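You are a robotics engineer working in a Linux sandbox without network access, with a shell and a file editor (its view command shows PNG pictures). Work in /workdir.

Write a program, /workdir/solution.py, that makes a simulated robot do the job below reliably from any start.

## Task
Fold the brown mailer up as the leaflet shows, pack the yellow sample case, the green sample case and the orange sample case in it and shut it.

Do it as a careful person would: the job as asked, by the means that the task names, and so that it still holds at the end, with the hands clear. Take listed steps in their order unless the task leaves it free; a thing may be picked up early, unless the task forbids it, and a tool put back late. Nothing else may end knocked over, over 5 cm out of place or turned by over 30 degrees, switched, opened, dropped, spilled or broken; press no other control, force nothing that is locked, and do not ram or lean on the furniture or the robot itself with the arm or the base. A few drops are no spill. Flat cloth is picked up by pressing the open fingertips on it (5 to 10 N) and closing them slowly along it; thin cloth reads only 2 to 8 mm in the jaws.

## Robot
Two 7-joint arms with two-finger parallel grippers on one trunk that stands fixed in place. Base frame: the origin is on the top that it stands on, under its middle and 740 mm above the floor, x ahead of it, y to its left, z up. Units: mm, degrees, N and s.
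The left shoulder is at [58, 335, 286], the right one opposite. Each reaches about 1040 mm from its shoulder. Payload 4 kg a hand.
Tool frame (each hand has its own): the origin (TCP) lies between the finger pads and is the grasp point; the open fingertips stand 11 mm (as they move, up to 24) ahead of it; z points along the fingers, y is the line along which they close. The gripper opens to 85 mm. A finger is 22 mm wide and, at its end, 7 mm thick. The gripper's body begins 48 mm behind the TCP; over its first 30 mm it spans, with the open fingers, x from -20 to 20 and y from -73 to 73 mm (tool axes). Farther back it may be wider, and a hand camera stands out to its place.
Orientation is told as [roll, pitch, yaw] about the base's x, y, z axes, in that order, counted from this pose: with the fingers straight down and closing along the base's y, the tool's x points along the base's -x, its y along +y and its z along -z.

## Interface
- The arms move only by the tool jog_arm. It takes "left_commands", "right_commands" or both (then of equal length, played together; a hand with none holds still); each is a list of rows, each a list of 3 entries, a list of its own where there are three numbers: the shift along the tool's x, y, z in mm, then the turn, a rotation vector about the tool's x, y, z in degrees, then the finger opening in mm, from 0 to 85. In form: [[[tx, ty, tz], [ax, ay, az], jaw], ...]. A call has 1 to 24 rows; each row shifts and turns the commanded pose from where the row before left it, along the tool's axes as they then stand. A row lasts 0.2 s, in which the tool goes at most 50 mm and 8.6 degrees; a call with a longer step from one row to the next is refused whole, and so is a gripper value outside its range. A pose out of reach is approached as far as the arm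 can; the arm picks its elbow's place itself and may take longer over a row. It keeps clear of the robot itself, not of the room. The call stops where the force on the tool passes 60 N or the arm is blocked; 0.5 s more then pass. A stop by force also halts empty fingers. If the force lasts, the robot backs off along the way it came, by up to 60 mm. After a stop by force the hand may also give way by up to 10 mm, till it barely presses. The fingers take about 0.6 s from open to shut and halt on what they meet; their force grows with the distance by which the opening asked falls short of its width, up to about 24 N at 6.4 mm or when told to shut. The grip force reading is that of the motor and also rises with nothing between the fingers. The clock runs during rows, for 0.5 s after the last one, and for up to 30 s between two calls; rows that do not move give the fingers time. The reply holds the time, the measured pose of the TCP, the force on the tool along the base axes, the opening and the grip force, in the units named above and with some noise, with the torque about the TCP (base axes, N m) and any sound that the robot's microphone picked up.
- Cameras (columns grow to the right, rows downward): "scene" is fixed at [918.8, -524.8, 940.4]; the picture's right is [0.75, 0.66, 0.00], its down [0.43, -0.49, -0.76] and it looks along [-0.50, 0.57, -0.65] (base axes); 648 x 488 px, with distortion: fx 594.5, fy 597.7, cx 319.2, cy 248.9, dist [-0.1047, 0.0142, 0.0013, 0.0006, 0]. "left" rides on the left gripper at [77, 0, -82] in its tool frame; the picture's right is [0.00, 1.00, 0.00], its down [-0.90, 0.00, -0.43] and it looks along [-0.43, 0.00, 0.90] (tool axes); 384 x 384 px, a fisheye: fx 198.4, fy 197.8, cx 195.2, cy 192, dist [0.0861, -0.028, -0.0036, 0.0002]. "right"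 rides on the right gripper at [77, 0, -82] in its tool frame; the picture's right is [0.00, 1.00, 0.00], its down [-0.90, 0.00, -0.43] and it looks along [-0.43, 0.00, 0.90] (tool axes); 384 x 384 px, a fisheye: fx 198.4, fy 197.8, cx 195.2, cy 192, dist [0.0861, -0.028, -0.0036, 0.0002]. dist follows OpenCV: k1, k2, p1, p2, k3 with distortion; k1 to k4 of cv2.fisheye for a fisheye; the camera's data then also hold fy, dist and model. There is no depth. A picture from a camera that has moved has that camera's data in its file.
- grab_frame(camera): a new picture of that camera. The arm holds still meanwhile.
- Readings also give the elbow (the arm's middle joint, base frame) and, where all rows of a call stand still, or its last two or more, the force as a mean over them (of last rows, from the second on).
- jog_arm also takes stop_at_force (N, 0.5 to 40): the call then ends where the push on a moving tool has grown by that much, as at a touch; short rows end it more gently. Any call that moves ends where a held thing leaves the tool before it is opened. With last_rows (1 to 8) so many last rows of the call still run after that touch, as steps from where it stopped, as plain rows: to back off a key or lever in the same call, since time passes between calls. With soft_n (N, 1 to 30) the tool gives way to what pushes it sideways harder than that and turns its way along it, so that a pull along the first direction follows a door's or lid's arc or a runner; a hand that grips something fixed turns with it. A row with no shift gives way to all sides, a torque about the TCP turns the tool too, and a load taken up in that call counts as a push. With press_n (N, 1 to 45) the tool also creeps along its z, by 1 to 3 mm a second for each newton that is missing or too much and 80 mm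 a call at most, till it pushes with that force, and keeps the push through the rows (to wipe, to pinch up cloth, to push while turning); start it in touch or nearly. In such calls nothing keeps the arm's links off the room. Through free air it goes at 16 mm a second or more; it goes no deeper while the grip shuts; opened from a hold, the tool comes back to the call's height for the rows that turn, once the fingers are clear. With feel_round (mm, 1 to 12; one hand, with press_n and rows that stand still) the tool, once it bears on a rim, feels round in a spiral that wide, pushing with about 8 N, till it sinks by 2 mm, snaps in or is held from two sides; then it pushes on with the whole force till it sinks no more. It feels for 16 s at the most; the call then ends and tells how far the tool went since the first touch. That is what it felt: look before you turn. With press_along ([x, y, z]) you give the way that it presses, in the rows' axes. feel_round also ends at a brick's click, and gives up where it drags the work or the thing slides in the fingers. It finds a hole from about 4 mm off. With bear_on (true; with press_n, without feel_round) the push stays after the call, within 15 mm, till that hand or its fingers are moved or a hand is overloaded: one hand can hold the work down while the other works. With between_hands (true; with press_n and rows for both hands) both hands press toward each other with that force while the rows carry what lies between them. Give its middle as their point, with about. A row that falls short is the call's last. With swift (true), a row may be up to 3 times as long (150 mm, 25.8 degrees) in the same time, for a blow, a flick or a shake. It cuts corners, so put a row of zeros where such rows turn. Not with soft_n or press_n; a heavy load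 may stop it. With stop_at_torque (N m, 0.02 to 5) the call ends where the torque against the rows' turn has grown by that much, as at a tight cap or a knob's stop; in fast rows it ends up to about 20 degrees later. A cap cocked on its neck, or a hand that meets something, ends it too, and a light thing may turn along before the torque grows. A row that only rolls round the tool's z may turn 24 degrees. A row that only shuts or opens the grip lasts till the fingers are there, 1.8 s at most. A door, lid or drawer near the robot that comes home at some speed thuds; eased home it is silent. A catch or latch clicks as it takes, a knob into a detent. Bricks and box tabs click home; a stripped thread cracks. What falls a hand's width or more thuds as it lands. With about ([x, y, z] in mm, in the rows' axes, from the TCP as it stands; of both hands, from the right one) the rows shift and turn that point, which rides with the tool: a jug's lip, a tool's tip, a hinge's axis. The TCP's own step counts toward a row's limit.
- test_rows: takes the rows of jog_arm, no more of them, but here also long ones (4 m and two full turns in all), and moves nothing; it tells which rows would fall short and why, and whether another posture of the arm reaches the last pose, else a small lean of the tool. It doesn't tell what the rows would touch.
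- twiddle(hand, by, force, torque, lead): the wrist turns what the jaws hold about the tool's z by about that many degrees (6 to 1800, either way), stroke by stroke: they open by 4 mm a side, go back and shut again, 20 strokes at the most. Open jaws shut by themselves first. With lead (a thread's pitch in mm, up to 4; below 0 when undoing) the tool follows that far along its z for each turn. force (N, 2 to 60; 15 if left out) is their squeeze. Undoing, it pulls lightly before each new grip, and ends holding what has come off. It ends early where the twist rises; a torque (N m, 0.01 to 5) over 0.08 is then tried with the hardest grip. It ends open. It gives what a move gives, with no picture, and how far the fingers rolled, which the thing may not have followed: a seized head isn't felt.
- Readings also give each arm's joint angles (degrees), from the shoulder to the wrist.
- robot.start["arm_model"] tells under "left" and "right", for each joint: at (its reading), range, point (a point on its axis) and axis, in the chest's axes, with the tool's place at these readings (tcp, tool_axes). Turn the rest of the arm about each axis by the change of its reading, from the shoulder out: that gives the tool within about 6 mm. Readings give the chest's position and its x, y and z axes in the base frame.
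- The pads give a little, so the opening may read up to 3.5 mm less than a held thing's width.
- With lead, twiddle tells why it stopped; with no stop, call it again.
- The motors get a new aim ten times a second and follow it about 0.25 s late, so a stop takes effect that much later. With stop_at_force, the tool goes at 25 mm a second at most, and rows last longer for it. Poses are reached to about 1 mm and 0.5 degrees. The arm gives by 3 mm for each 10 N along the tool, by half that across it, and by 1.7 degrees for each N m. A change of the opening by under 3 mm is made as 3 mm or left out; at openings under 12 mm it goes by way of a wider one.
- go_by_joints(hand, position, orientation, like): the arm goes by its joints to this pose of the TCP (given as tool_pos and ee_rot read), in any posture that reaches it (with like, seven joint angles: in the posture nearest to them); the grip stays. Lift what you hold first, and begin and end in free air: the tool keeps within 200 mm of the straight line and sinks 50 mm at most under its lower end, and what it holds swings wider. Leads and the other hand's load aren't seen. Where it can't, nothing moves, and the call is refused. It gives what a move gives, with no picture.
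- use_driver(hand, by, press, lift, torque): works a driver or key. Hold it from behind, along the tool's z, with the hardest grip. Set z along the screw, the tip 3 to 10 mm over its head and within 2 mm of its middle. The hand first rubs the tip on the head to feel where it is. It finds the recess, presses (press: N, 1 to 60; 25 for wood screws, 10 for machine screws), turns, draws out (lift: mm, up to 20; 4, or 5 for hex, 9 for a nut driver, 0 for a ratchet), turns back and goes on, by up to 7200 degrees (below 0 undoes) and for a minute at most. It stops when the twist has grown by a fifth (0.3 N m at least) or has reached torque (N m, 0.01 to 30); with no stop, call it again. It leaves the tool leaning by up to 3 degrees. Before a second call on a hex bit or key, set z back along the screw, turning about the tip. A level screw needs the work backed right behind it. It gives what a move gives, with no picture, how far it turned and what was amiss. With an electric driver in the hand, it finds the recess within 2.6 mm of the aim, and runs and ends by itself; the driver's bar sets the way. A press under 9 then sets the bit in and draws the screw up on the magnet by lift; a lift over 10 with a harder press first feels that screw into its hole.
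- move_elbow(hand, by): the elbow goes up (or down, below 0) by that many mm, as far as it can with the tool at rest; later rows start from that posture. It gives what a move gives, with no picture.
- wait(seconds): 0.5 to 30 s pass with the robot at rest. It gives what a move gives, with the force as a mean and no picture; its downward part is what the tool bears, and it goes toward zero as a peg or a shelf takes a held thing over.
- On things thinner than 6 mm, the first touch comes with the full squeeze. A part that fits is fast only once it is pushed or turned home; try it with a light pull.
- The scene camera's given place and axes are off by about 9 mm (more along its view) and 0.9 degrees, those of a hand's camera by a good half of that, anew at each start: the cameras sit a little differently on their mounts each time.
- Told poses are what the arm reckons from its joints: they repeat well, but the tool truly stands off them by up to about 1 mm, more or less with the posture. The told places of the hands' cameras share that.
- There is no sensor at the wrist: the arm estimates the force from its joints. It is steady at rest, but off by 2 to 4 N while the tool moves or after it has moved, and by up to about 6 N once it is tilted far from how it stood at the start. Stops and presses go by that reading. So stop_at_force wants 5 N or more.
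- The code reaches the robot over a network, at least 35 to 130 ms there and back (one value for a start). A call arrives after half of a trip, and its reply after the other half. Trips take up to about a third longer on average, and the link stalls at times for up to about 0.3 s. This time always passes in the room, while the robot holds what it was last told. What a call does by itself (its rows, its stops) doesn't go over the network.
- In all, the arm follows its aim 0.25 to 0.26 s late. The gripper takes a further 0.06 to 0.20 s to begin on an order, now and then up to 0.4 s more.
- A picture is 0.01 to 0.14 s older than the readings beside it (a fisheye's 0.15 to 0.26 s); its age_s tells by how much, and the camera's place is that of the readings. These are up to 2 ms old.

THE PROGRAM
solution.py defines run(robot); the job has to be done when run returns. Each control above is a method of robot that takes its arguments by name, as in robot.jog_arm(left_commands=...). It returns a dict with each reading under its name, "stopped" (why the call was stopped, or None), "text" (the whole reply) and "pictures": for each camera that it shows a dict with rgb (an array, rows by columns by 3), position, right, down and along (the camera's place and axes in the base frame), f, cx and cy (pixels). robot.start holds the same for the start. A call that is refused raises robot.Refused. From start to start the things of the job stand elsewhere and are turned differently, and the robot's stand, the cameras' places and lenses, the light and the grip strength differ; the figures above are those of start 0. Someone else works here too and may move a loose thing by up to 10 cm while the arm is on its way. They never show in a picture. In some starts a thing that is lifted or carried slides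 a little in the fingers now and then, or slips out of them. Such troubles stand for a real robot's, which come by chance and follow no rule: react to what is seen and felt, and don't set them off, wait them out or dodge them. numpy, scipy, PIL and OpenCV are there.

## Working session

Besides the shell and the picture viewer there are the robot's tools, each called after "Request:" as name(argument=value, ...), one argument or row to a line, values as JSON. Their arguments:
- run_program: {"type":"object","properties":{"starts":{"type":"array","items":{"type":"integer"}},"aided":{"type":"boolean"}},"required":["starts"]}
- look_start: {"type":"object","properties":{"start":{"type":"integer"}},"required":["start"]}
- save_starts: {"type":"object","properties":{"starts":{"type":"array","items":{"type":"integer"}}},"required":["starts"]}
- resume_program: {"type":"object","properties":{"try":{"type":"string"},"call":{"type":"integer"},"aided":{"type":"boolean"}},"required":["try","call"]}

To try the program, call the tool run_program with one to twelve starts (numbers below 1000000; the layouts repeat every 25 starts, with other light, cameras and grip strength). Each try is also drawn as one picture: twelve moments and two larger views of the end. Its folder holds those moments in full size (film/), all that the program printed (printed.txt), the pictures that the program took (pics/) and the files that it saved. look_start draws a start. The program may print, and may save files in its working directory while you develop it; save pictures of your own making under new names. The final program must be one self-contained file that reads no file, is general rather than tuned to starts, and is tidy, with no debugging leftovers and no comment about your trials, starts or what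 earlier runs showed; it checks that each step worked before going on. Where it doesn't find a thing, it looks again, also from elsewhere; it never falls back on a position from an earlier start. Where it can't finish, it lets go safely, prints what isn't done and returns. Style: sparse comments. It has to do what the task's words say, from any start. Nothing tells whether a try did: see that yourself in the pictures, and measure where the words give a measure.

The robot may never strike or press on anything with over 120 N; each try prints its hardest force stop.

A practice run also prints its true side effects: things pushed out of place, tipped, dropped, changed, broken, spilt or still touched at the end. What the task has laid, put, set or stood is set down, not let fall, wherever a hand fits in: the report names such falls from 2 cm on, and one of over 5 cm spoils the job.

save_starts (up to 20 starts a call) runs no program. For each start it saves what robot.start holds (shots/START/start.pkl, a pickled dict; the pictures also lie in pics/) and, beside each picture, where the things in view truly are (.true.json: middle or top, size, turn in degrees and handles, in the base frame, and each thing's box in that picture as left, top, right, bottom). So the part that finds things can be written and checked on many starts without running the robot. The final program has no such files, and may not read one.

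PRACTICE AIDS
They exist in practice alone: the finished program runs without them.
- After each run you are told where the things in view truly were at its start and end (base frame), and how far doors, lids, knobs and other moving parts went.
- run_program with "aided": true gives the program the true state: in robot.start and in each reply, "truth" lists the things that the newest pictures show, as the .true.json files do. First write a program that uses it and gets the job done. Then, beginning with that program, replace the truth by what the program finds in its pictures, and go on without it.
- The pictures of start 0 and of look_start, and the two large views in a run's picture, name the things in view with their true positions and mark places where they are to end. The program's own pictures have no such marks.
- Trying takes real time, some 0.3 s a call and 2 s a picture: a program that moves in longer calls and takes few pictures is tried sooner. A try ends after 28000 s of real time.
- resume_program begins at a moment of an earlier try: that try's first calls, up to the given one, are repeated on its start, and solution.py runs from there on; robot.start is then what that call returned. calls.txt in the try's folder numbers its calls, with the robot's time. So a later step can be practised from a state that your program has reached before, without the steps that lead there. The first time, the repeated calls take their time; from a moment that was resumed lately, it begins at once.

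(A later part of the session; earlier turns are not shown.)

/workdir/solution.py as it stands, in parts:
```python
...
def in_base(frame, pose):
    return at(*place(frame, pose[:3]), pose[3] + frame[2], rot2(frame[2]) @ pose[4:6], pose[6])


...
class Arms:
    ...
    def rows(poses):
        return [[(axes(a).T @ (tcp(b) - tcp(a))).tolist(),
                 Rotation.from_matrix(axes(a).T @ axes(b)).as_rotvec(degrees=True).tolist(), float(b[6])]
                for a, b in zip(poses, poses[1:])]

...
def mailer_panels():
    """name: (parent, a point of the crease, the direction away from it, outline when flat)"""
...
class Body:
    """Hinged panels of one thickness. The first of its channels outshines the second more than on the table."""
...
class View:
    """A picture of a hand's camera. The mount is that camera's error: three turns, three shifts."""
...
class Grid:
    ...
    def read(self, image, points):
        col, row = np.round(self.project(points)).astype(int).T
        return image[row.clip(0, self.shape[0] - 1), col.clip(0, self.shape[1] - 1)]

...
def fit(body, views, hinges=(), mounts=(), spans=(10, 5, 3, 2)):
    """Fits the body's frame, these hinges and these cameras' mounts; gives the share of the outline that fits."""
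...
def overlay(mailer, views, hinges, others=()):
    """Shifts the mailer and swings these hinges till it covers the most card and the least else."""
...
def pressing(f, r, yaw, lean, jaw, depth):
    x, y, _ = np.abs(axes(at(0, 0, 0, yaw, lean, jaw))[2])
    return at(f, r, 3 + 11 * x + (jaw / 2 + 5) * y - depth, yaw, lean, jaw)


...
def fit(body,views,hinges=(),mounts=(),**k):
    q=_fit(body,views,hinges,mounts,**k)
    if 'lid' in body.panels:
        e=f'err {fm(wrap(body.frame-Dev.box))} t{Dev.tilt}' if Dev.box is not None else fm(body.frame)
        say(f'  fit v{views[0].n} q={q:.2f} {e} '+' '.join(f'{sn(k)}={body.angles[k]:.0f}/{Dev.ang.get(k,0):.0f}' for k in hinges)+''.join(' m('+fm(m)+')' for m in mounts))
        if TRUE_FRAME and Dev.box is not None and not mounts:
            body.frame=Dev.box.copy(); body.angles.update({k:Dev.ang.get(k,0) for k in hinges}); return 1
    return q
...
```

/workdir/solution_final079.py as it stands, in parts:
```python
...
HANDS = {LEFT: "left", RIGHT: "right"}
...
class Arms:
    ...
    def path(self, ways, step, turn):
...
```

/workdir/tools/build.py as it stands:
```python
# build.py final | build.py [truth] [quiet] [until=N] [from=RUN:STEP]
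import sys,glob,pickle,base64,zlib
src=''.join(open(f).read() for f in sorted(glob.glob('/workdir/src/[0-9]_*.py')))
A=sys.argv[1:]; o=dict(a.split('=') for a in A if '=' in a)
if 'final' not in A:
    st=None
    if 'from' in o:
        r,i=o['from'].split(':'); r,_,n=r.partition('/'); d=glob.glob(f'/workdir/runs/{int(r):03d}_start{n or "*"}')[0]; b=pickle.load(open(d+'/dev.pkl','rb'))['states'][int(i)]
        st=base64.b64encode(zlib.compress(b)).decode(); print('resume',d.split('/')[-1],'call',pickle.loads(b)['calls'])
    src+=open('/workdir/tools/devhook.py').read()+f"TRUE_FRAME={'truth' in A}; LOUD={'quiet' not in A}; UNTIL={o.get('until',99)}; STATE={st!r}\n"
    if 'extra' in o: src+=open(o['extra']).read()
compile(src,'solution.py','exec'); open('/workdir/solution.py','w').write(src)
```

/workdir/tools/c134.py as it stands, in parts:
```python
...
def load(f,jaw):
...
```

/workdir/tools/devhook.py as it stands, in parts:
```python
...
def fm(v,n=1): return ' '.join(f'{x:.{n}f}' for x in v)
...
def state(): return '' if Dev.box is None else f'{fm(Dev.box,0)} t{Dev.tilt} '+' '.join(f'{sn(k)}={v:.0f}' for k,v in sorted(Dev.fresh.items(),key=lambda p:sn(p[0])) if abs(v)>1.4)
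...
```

```bash
cd /workdir && cat > tools/x_drag.py <<'E'
_mv=Arms.move
def move(self,ways,step=33,**k):
    if step==7 and len(ways)==2 and not hasattr(self,'once'):
        self.once=1
        P=self.path(ways,7,8.5); print(len(P))
        _mv(self,{h:[P[8][h]] for h in ways},step=7.01)
        for p in P[9:]:
            _mv(self,{h:[p[h]] for h in ways},step=8); r=self.reply
            print(*[f"{fm(r[h+'_tool_pos'])} F {fm(r[h+'_contact_force'],0)} T {fm(r[h+'_torque'])}" for h in HANDS.values()], fm(r['left_joint angles'],0), '|', state())
        return True
    return _mv(self,ways,step,**k)
Arms.move=move
E
python3 tools/build.py from=80:2 until=2 extra=tools/x_drag.py; python3 - <<'E'
import pickle
D=pickle.load(open('/workdir/runs/080_start157/dev.pkl','rb'))
for j in D['joints']:
    if 23<j[0]<31 or 40<j[0]<45: print(j[0],j[3])
E
```

```text
resume 080_start157 call 19
24 [[-4.6, 4.6, -35.1, 132.6, -3.1, 52.2, -28.6], [40.9, 19.6, -18.6, 112.4, -3.1, 54.2, -57.0]]
27 [[10.1, 32.0, -20.3, 139.5, 16.9, 19.9, -45.0], [41.5, 37.7, -14.3, 117.5, 1.0, 31.7, -54.4]]
28 [[12.0, 33.3, -18.2, 140.1, 18.0, 17.3, -45.8], [42.0, 38.7, -13.8, 117.8, 1.2, 30.2, -54.6]]
29 [[3.8, 37.9, -21.9, 124.2, 18.4, 31.0, -39.6], [32.4, 43.2, -14.6, 105.3, 4.6, 40.1, -46.7]]
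30 [[3.8, 37.9, -21.9, 124.1, 18.4, 31.2, -39.6], [32.5, 43.2, -14.6, 105.4, 4.6, 40.0, -46.8]]
41 [[7.2, 35.2, -17.5, 126.3, 12.3, 29.8, -34.1], [33.9, 41.5, -13.9, 107.1, 3.5, 39.5, -47.3]]
42 [[8.1, 36.3, -16.5, 126.7, 12.9, 27.9, -34.6], [34.3, 42.3, -13.5, 107.5, 3.7, 38.1, -47.4]]
43 [[7.7, 37.1, -16.7, 124.3, 12.7, 30.1, -33.8], [33.0, 42.9, -13.7, 106.0, 3.6, 39.2, -46.1]]
44 [[6.6, 34.3, -18.0, 123.4, 11.4, 33.4, -32.9], [32.6, 40.6, -13.9, 105.4, 3.2, 42.1, -46.0]]
```

Request:
resume_program(
  try="080_start157",
  call=19,
  aided=true,
)

```text
start 157: the program ran to its end; ended at 72 s after 20 calls; force stops 0; side effects: none; picture: runs/081_start157/film.png
truly, at the start (base frame, mm): brown mailer middle [239.0, 94.0, 2.0], turned 90.0 degrees; yellow sample case middle [79.0, -123.0, 9.0], turned 1.0 degrees; brown mailer inside top [235.0, 94.0, 3.0], turned 90.0 degrees; green sample case middle [149.0, -209.0, 9.0], turned 148.0 degrees; orange sample case middle [297.0, 413.0, 9.0], turned 151.0 degrees; brown mailer left front ear middle [323.0, -25.0, 2.0], turned to -0.0 degrees (shut 90.0, open 0.0); brown mailer front wall middle [324.0, 94.0, 2.0], turned to 0.0 degrees (shut 90.0, open 0.0); brown mailer left outer wall middle [239.0, -36.0, 2.0], turned to -0.0 degrees (shut 90.0, open 0.0); brown mailer left wall top middle [239.0, -71.0, 2.0], turned to 0.0 degrees (shut 90.0, open 0.0); brown mailer left inner wall middle [239.0, -105.0, 2.0], turned to 0.0 degrees (shut 90.0, open 0.0); brown mailer left back ear middle [155.0, -25.0, 2.0], turned to 0.0 degrees (shut 90.0, open 0.0); brown mailer right front ear middle [323.0, 213.0, 2.0], turned to -0.0 degrees (shut 90.0, open 0.0); brown mailer back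 wall middle [153.0, 94.0, 2.0], turned to -0.0 degrees (shut 90.0, open 0.0); brown mailer right outer wall middle [239.0, 224.0, 2.0], turned to -0.0 degrees (shut 90.0, open 0.0); brown mailer left lid wing middle [69.0, -16.0, 2.0], turned to 0.0 degrees (shut 90.0, open 0.0); brown mailer right wall top middle [239.0, 259.0, 2.0], turned to 0.0 degrees (shut 90.0, open 0.0)
truly, at the end (base frame, mm): brown mailer middle [325.0, 92.0, 2.0], turned 90.0 degrees; yellow sample case middle [79.0, -123.0, 9.0], turned 1.0 degrees; brown mailer inside top [321.0, 92.0, 3.0], turned 90.0 degrees; green sample case middle [149.0, -209.0, 9.0], turned 148.0 degrees; orange sample case middle [297.0, 413.0, 9.0], turned 151.0 degrees; brown mailer left outer wall middle [324.0, -38.0, 2.0], turned to -0.0 degrees (shut 90.0, open 0.0); brown mailer right outer wall middle [326.0, 222.0, 2.0], turned to -0.0 degrees (shut 90.0, open 0.0); brown mailer left wall top middle [324.0, -73.0, 2.0], turned to 0.6 degrees (shut 90.0, open 0.0); brown mailer right wall top middle [326.0, 257.0, 2.0], turned to 0.7 degrees (shut 90.0, open 0.0); brown mailer right back ear middle [242.0, 211.0, 2.0], turned to 0.1 degrees (shut 90.0, open 0.0); brown mailer left back ear middle [240.0, -26.0, 2.0], turned to 0.1 degrees (shut 90.0, open 0.0); brown mailer left inner wall middle [324.0, -107.0, 2.0], turned to -0.0 degrees (shut 90.0, open 0.0); brown mailer right inner wall middle [326.0, 291.0, 2.0], turned to -0.0 degrees (shut 90.0, open 0.0); brown mailer left front ear middle [409.0, -27.0, 2.0], turned to 0.1 degrees (shut 90.0, open 0.0); brown mailer right front ear middle [410.0, 210.0, 2.0], turned to 0.1 degrees (shut 90.0, open 0.0); brown mailer back wall middle [240.0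, 92.0, 2.0], turned to -0.0 degrees (shut 90.0, open 0.0)
truly, parts that move: brown mailer left front ear turns from 90 (shut) to 0 (open) degrees: -0 at the start, -0 to 0.1 on the way, 0.1 at the end; brown mailer front wall turns from 90 (shut) to 0 (open) degrees: 0 at the start, 0 to 0.1 on the way, 0.1 at the end; brown mailer left outer wall turns from 90 (shut) to 0 (open) degrees: -0 at the start, -0 to -0 on the way, -0 at the end; brown mailer left wall top turns from 90 (shut) to 0 (open) degrees: 0 at the start, 0 to 0.7 on the way, 0.6 at the end; brown mailer left inner wall turns from 90 (shut) to 0 (open) degrees: 0 at the start, 0 to 0 on the way, -0 at the end; brown mailer left back ear turns from 90 (shut) to 0 (open) degrees: 0 at the start, 0 to 0.1 on the way, 0.1 at the end; brown mailer right front ear turns from 90 (shut) to 0 (open) degrees: -0 at the start, -0 to 0.1 on the way, 0.1 at the end; brown mailer back wall turns from 90 (shut) to 0 (open) degrees: -0 at the start, -0 to -0 on the way, -0 at the end
  fit v0 q=0.87 err 1.6 -0.2 -0.1 t0 
15
309.8 211.4 28.1 F -8 1 14 T -0.6 -0.1 -0.1 311.1 -27.4 27.8 F -5 1 14 T -0.1 0.2 -0.1 5 37 -22 128 19 28 -42 | 294 93 0 t0 
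317.8 210.9 28.0 F -6 -1 15 T -0.2 0.3 -0.3 318.3 -27.8 27.9 F -2 -1 12 T -0.1 0.6 -0.1 5 37 -22 127 19 29 -41 | 301 93 0 t0 
322.8 210.8 28.1 F -7 0 14 T -0.3 0.1 -0.3 324.5 -28.1 28.0 F -4 2 14 T -0.3 0.5 0.1 4 38 -22 126 19 30 -40 | 305 93 0 t0 
330.2 210.6 27.9 F -7 2 15 T -0.3 0.1 -0.1 331.9 -28.3 28.1 F -7 -0 13 T -0.1 -0.1 0.1 4 38 -22 125 19 30 -40 | 312 93 0 t0 
338.1 210.2 27.9 F -7 0 11 T -0.2 -0.3 -0.2 338.8 -28.4 27.9 F -3 2 12 T -0.3 0.5 0.2 3 38 -22 124 18 31 -39 | 318 92 0 t0 
345.5 209.8 28.0 F -6 -1 14 T -0.0 0.0 -0.1 346.9 -28.7 27.9 F -5 2 10 T -0.4 -0.0 0.2 3 39 -22 122 18 32 -39 | 325 92 0 t0 
  fit v2 q=0.89 err 1.4 -0.3 -0.4 t0 
2 slide the blank to the table's edge: None 72s cpu 2 | 325 92 0 t0
```

```bash
cd /workdir && cat > /tmp/rows.py <<'E'
import sys,glob,pickle
exec(''.join(open(f).read() for f in sorted(glob.glob('/workdir/src/[0-9]_*.py'))))
D=pickle.load(open('/workdir/runs/080_start157/dev.pkl','rb')); st=pickle.loads(D['states'][2])
vs=D['views'][8:10]; V=[View(v['picture'],v['mount'],v['own'],v['other']) for v in vs]
m=Body(mailer_panels(),3,[1,2]); m.frame=vs[0]['guess'][0].copy(); overlay(m,V,[]); fit(m,V); start=m.frame; work=st['work']; print(start,work)
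error=work-start; way=np.linalg.norm(error[:2]); end = start + error * min(1.12 + 4 / (way + 1.7 * abs(error[2])), 130 / (way + 1.7 * abs(error[2])))
a=Arms.__new__(Arms); poses={h:pressing(0,h*120,h*180,(10,0),0,6) for h in HANDS}; a.aim={h:in_base(start,p) for h,p in poses.items()}; a.frame=end
P=a.path({h:[p] for h,p in poses.items()},7,8.5); P+=P[-1:]
R={HANDS[h]+'_commands':a.rows([a.aim[h]]+[in_base(end,p[h]) for p in P]) for h in HANDS}; print(len(P),R['left_commands'][0],R['left_commands'][-1])
open('/workdir/solution.py','w').write(f'''R={R!r}
def run(robot):
    r=robot.jog_arm(**{{k:v[:{sys.argv[1]}] for k,v in R.items()}})
    print(r['text'])
''')
E
python3 /tmp/rows.py 16
```

```text
[ 2.40019264e+02  9.38970923e+01 -7.87741907e-02] [329.00640414  89.99306328   0.4       ]
16 [[6.727145859787757, 0.2912578551103175, -1.1861794955433729], [-0.006454211603589404, 2.9458313020363737e-05, -0.03660418242487189], 0.0] [[0.0, 0.0, 0.0], [0.0, 0.0, 0.0], 0.0]
```

Request:
resume_program(
  try="080_start157",
  call=28,
)

```text
start 157: the program ran to its end; ended at 66 s after 1 calls; force stops 0; side effects: mailer right side is still touched; mailer left side is still touched; picture: runs/082_start157/film.png
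truly, at the start (base frame, mm): brown mailer middle [239.0, 94.0, 2.0], turned 90.0 degrees; yellow sample case middle [79.0, -123.0, 9.0], turned 1.0 degrees; brown mailer inside top [235.0, 94.0, 3.0], turned 90.0 degrees; green sample case middle [149.0, -209.0, 9.0], turned 148.0 degrees; orange sample case middle [297.0, 413.0, 9.0], turned 151.0 degrees; brown mailer left front ear middle [323.0, -25.0, 2.0], turned to -0.0 degrees (shut 90.0, open 0.0); brown mailer front wall middle [324.0, 94.0, 2.0], turned to 0.0 degrees (shut 90.0, open 0.0); brown mailer left outer wall middle [239.0, -36.0, 2.0], turned to -0.0 degrees (shut 90.0, open 0.0); brown mailer left wall top middle [239.0, -71.0, 2.0], turned to 0.0 degrees (shut 90.0, open 0.0); brown mailer left inner wall middle [239.0, -105.0, 2.0], turned to 0.0 degrees (shut 90.0, open 0.0); brown mailer left back ear middle [155.0, -25.0, 2.0], turned to 0.0 degrees (shut 90.0, open 0.0); brown mailer right front ear middle [323.0, 213.0, 2.0], turned to -0.0 degrees (shut 90.0, open 0.0); brown mailer back wall middle [153.0, 94.0, 2.0], turned to -0.0 degrees (shut 90.0, open 0.0); brown mailer right outer wall middle [239.0, 224.0, 2.0], turned to -0.0 degrees (shut 90.0, open 0.0); brown mailer left lid wing middle [69.0, -16.0, 2.0], turned to 0.0 degrees (shut 90.0, open 0.0); brown mailer right wall top middle [239.0, 259.0, 2.0], turned to 0.0 degrees (shut 90.0, open 0.0)
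truly, at the end (base frame, mm): brown mailer middle [323.0, 92.0, 2.0], turned 90.0 degrees; yellow sample case middle [79.0, -123.0, 9.0], turned 1.0 degrees; brown mailer inside top [319.0, 92.0, 3.0], turned 90.0 degrees; green sample case middle [149.0, -209.0, 9.0], turned 148.0 degrees; orange sample case middle [297.0, 413.0, 9.0], turned 151.0 degrees; brown mailer right outer wall middle [323.0, 222.0, 2.0], turned to -0.0 degrees (shut 90.0, open 0.0); brown mailer left outer wall middle [324.0, -38.0, 2.0], turned to -0.0 degrees (shut 90.0, open 0.0); brown mailer left wall top middle [324.0, -73.0, 2.0], turned to 0.8 degrees (shut 90.0, open 0.0); brown mailer right wall top middle [323.0, 257.0, 2.0], turned to 0.7 degrees (shut 90.0, open 0.0); brown mailer left front ear middle [408.0, -26.0, 2.0], turned to 0.1 degrees (shut 90.0, open 0.0); brown mailer right front ear middle [407.0, 211.0, 2.0], turned to 0.1 degrees (shut 90.0, open 0.0); brown mailer left inner wall middle [324.0, -107.0, 2.0], turned to -0.0 degrees (shut 90.0, open 0.0); brown mailer right inner wall middle [323.0, 291.0, 2.0], turned to -0.0 degrees (shut 90.0, open 0.0); brown mailer right back ear middle [239.0, 211.0, 2.0], turned to 0.1 degrees (shut 90.0, open 0.0); brown mailer left back ear middle [240.0, -27.0, 2.0], turned to 0.1 degrees (shut 90.0, open 0.0); brown mailer front wall middle [409.0, 92.0, 2.0], turned to 0.1 degrees (shut 90.0, open 0.0)
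truly, parts that move: brown mailer left front ear turns from 90 (shut) to 0 (open) degrees: -0 at the start, -0 to 0.1 on the way, 0.1 at the end; brown mailer front wall turns from 90 (shut) to 0 (open) degrees: 0 at the start, 0 to 0.1 on the way, 0.1 at the end; brown mailer left outer wall turns from 90 (shut) to 0 (open) degrees: -0 at the start, -0 to -0 on the way, -0 at the end; brown mailer left wall top turns from 90 (shut) to 0 (open) degrees: 0 at the start, 0 to 0.8 on the way, 0.8 at the end; brown mailer left inner wall turns from 90 (shut) to 0 (open) degrees: 0 at the start, 0 to 0 on the way, -0 at the end; brown mailer left back ear turns from 90 (shut) to 0 (open) degrees: 0 at the start, 0 to 0.1 on the way, 0.1 at the end; brown mailer right front ear turns from 90 (shut) to 0 (open) degrees: -0 at the start, -0 to 0.1 on the way, 0.1 at the end; brown mailer back wall turns from 90 (shut) to 0 (open) degrees: -0 at the start, -0 to -0 on the way, -0 at the end
time: 66.1
left_tool_pos: [343.6, 209.9, 28.1]
left_ee_rot: [0.0, -10.1, -179.8]
left_contact_force: [-7.4, 1.4, 13.4]
left_torque: [-0.37, 0.07, -0.1]
left_finger_gap: 0.0
left_grip_force: 18.3
left_joint angles: [3.6, 38.5, -21.8, 122.7, 18.3, 31.8, -38.8]
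left_elbow: [319.9, 319.8, 617.1]
right_tool_pos: [346.8, -28.1, 28.0]
right_ee_rot: [-0.2, -10.2, -179.5]
right_contact_force: [-5.1, 0.8, 10.9]
right_torque: [-0.15, 0.2, -0.07]
right_finger_gap: 0.0
right_grip_force: 17.9
right_joint angles: [31.8, 43.7, -14.2, 104.1, 4.3, 40.6, -45.8]
right_elbow: [309.0, -182.0, 590.8]
left joints allow a turn about the tool's z of: [270.0, -220.0]
right joints allow a turn about the tool's z of: [190.0, -280.0]
chest position: [-0.1, 0.1, 285.9]
chest axes: [[1.0, 0.0, 0.0003], [0.0, 1.0, 0.0001], [-0.0003, -0.0001, 1.0]]
```

```bash
cd /workdir && python3 tools/build.py final && cmp solution.py solution_final079.py && cat tools/room.py | head -40; ls shots | tr '\n' ' '; cat runs/072_start146/printed.txt
```

```text
import sys,glob,pickle
exec(''.join(open(f).read() for f in sorted(glob.glob('/workdir/src/[0-9]_*.py'))))
st=pickle.loads(pickle.load(open('/workdir/runs/064_start112/dev.pkl','rb'))['states'][13])
job=Job.__new__(Job); job.mailer=Body(mailer_panels(),3,[1,2])
for k in ('mounts','cases','holder','work','bare','clutter'): setattr(job,k,st[k])
_,_,job.mailer.frame,job.mailer.angles=st['rest']
if __name__=='__main__':
    job.cases['orange']=np.array([108,373.7,124.])
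    H=job.heights('orange'); hand=1
    for g in GRASPS:
        p=case_pose(hand,job.cases['orange'],g)
        if g[0]==GRASPS[0][0] or g[0]==180:
            if g[2]==180: print(g,np.round(p),in_reach(hand,p),in_reach(hand,raised(p,270)),job.has_room(H,p),round(np.linalg.norm(wrist(hand,p))))
    print([g for g in GRASPS if job.can_grasp(H,hand,job.cases['orange'],g)])
    from PIL import Image
    Image.fromarray(np.dstack([H.clip(0,60)*4,job.bare*120,job.footprint(job.cases['orange'])*255]).astype(np.uint8).transpose(1,0,2)[::-1,::-1]).resize((260*3,160*3),0).save('/workdir/view/room.png')
0 1 10 11 12 13 14 15 16 17 18 19 2 20 21 22 23 24 25 26 27 28 29 3 30 31 32 33 34 35 36 37 38 39 4 40 41 42 43 44 5 6 7 8 9 Could not look the table over: the blank's front does not face a table edge that the arms can work at. Not done: look the table over; move cases out of the way; slide the blank to the table's edge; loosen the back crease; fold the front wall; fold the back wall; fold the left ears; fold the right ears; square the back wall; lock the right side wall; lock the left side wall; pack the yellow case; pack the green case; pack the orange case; close the cases up; fold the right wing; fold the left wing; bend the flap; tuck the flap in; press the lid shut
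```

Request:
look_start(
  start=21,
)

```text
time: 0.0
left_tool_pos: [422.2, 576.1, 302.0]
left_ee_rot: [0.0, 0.0, 0.0]
left_contact_force: [0.0, 0.0, 0.0]
left_torque: [0.0, 0.0, 0.0]
left_finger_gap: 85.3
left_grip_force: 0.0
left_joint angles: [-16.8, 18.8, 24.7, 85.9, -8.0, 77.0, -137.8]
left_elbow: [190.8, 376.0, 682.9]
right_tool_pos: [370.3, 68.5, 308.9]
right_ee_rot: [0.1, -0.1, -0.1]
right_contact_force: [0.0, 0.0, 0.0]
right_torque: [0.0, 0.0, 0.0]
right_finger_gap: 85.3
right_grip_force: 0.1
right_joint angles: [53.2, 27.2, 2.1, 70.3, -1.0, 82.4, 128.8]
right_elbow: [180.0, -179.0, 660.0]
chest position: [0.0, 0.2, 285.9]
chest axes: [[1.0, -0.0002, 0.0], [0.0002, 1.0, 0.0], [0.0, 0.0, 1.0]]
pictures: runs/083_start21/pics/000_scene.png, runs/083_start21/pics/000_right.png, runs/083_start21/pics/000_left.png
```

View /workdir/runs/083_start21/pics/000_scene.png

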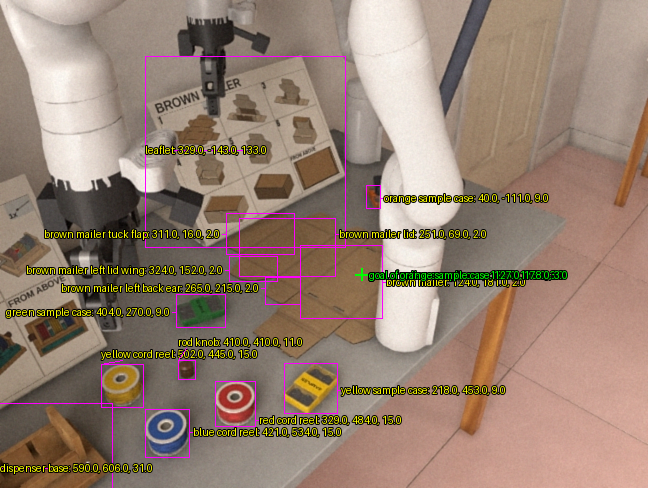

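```bash
cd /workdir && python3 - <<'E'
import json,glob
from PIL import Image
ims=[Image.open(f).convert('RGB') for f in sorted(glob.glob('runs/072_start146/pics/*.png'))]
print(sorted(glob.glob('runs/072_start146/pics/*.png')))
W=sum(i.width for i in ims[:5]); o=Image.new('RGB',(W,488)); x=0
for i in ims[:5]: o.paste(i,(x,0)); x+=i.width
o.save('/tmp/b.png')
seen={}
for f in glob.glob('shots/21/**/*.true.json',recursive=True):
    d=json.load(open(f))
    for t in (d if isinstance(d,list) else d.get('things',d)):
        seen[t['name']]=t
for k,t in seen.items(): print(k,t.get('centre',t.get('top')),t.get('size'),t.get('yaw'))
E
```

```text
['runs/072_start146/pics/000_left.png', 'runs/072_start146/pics/000_right.png', 'runs/072_start146/pics/000_scene.png', 'runs/072_start146/pics/002_left.png', 'runs/072_start146/pics/003_right.png']
brown mailer [124.0, 181.0, 2.0] [196.0, 108.0, 3.0] -131.0
yellow sample case [218.0, 453.0, 9.0] [76.0, 46.0, 17.0] -129.0
brown mailer inside [127.0, 178.0, 3.0] [152.0, 81.0] -131.0
green sample case [404.0, 270.0, 9.0] [76.0, 46.0, 17.0] -157.0
orange sample case [40.0, -111.0, 9.0] [76.0, 46.0, 17.0] -82.0
blue cord reel [421.0, 534.0, 15.0] [56.0, 56.0, 30.0] -135.0
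leaflet [329.0, -143.0, 133.0] [420.0, 193.0, 265.0] -136.0
red cord reel [329.0, 484.0, 15.0] [56.0, 56.0, 30.0] -135.0
brown mailer tuck flap [311.0, 16.0, 2.0] None None
brown mailer left lid wing [324.0, 152.0, 2.0] None None
cord comb [481.0, 714.0, 15.0] [148.0, 16.0, 30.0] -132.0
yellow cord reel [502.0, 445.0, 15.0] [56.0, 56.0, 30.0] -135.0
brown mailer lid [251.0, 69.0, 2.0] None None
dispenser base [590.0, 606.0, 31.0] [170.0, 113.0, 62.0] -135.0
rod knob [410.0, 410.0, 11.0] [22.0, 22.0, 22.0] 45.0
brown mailer left back ear [265.0, 215.0, 2.0] None None
```

View /tmp/b.png

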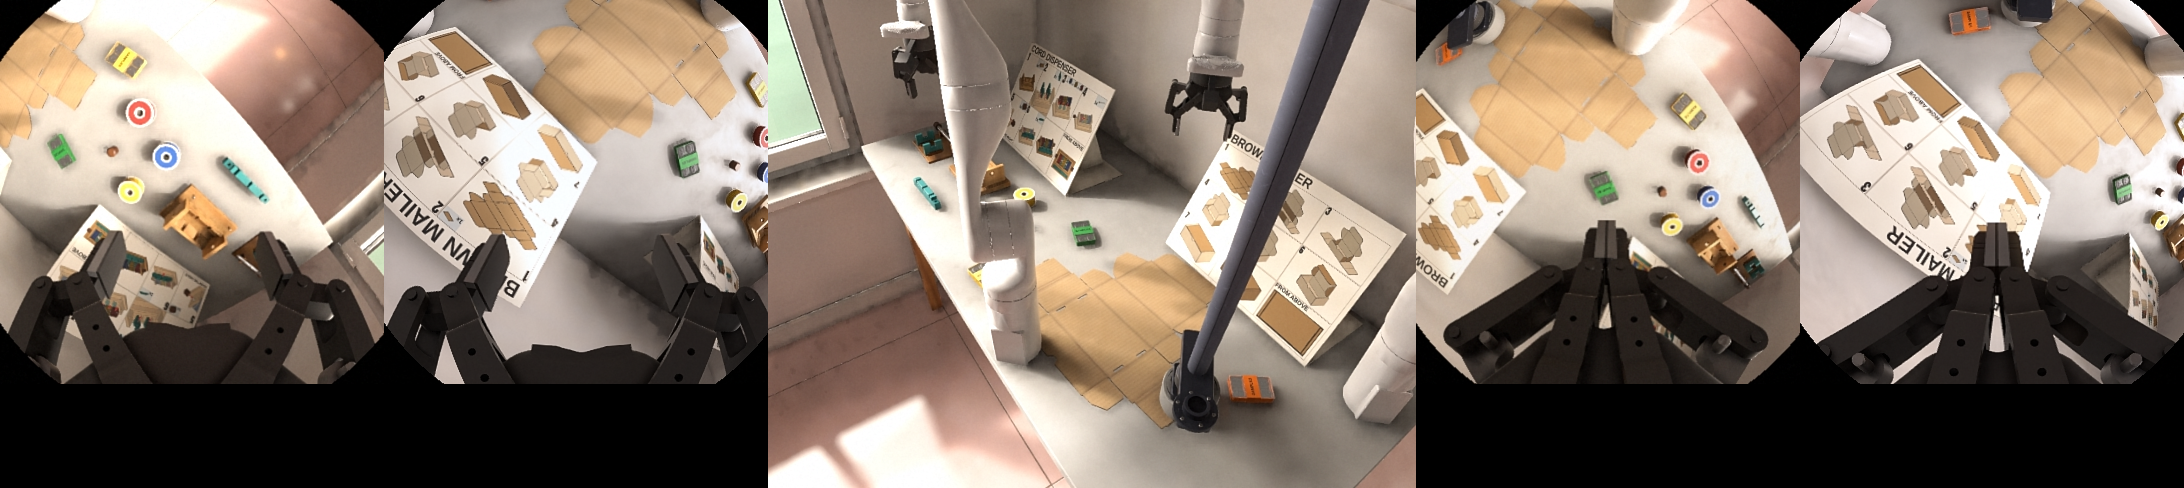

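```bash
cd /workdir && cmp solution.py solution_final079.py && echo identical && python3 -m py_compile solution.py && echo compiles && wc -l solution.py && grep -nE "open\(|np\.load|pickle|imread|imwrite|truth" solution.py | head
```

```text
identical
compiles
1413 solution.py
```

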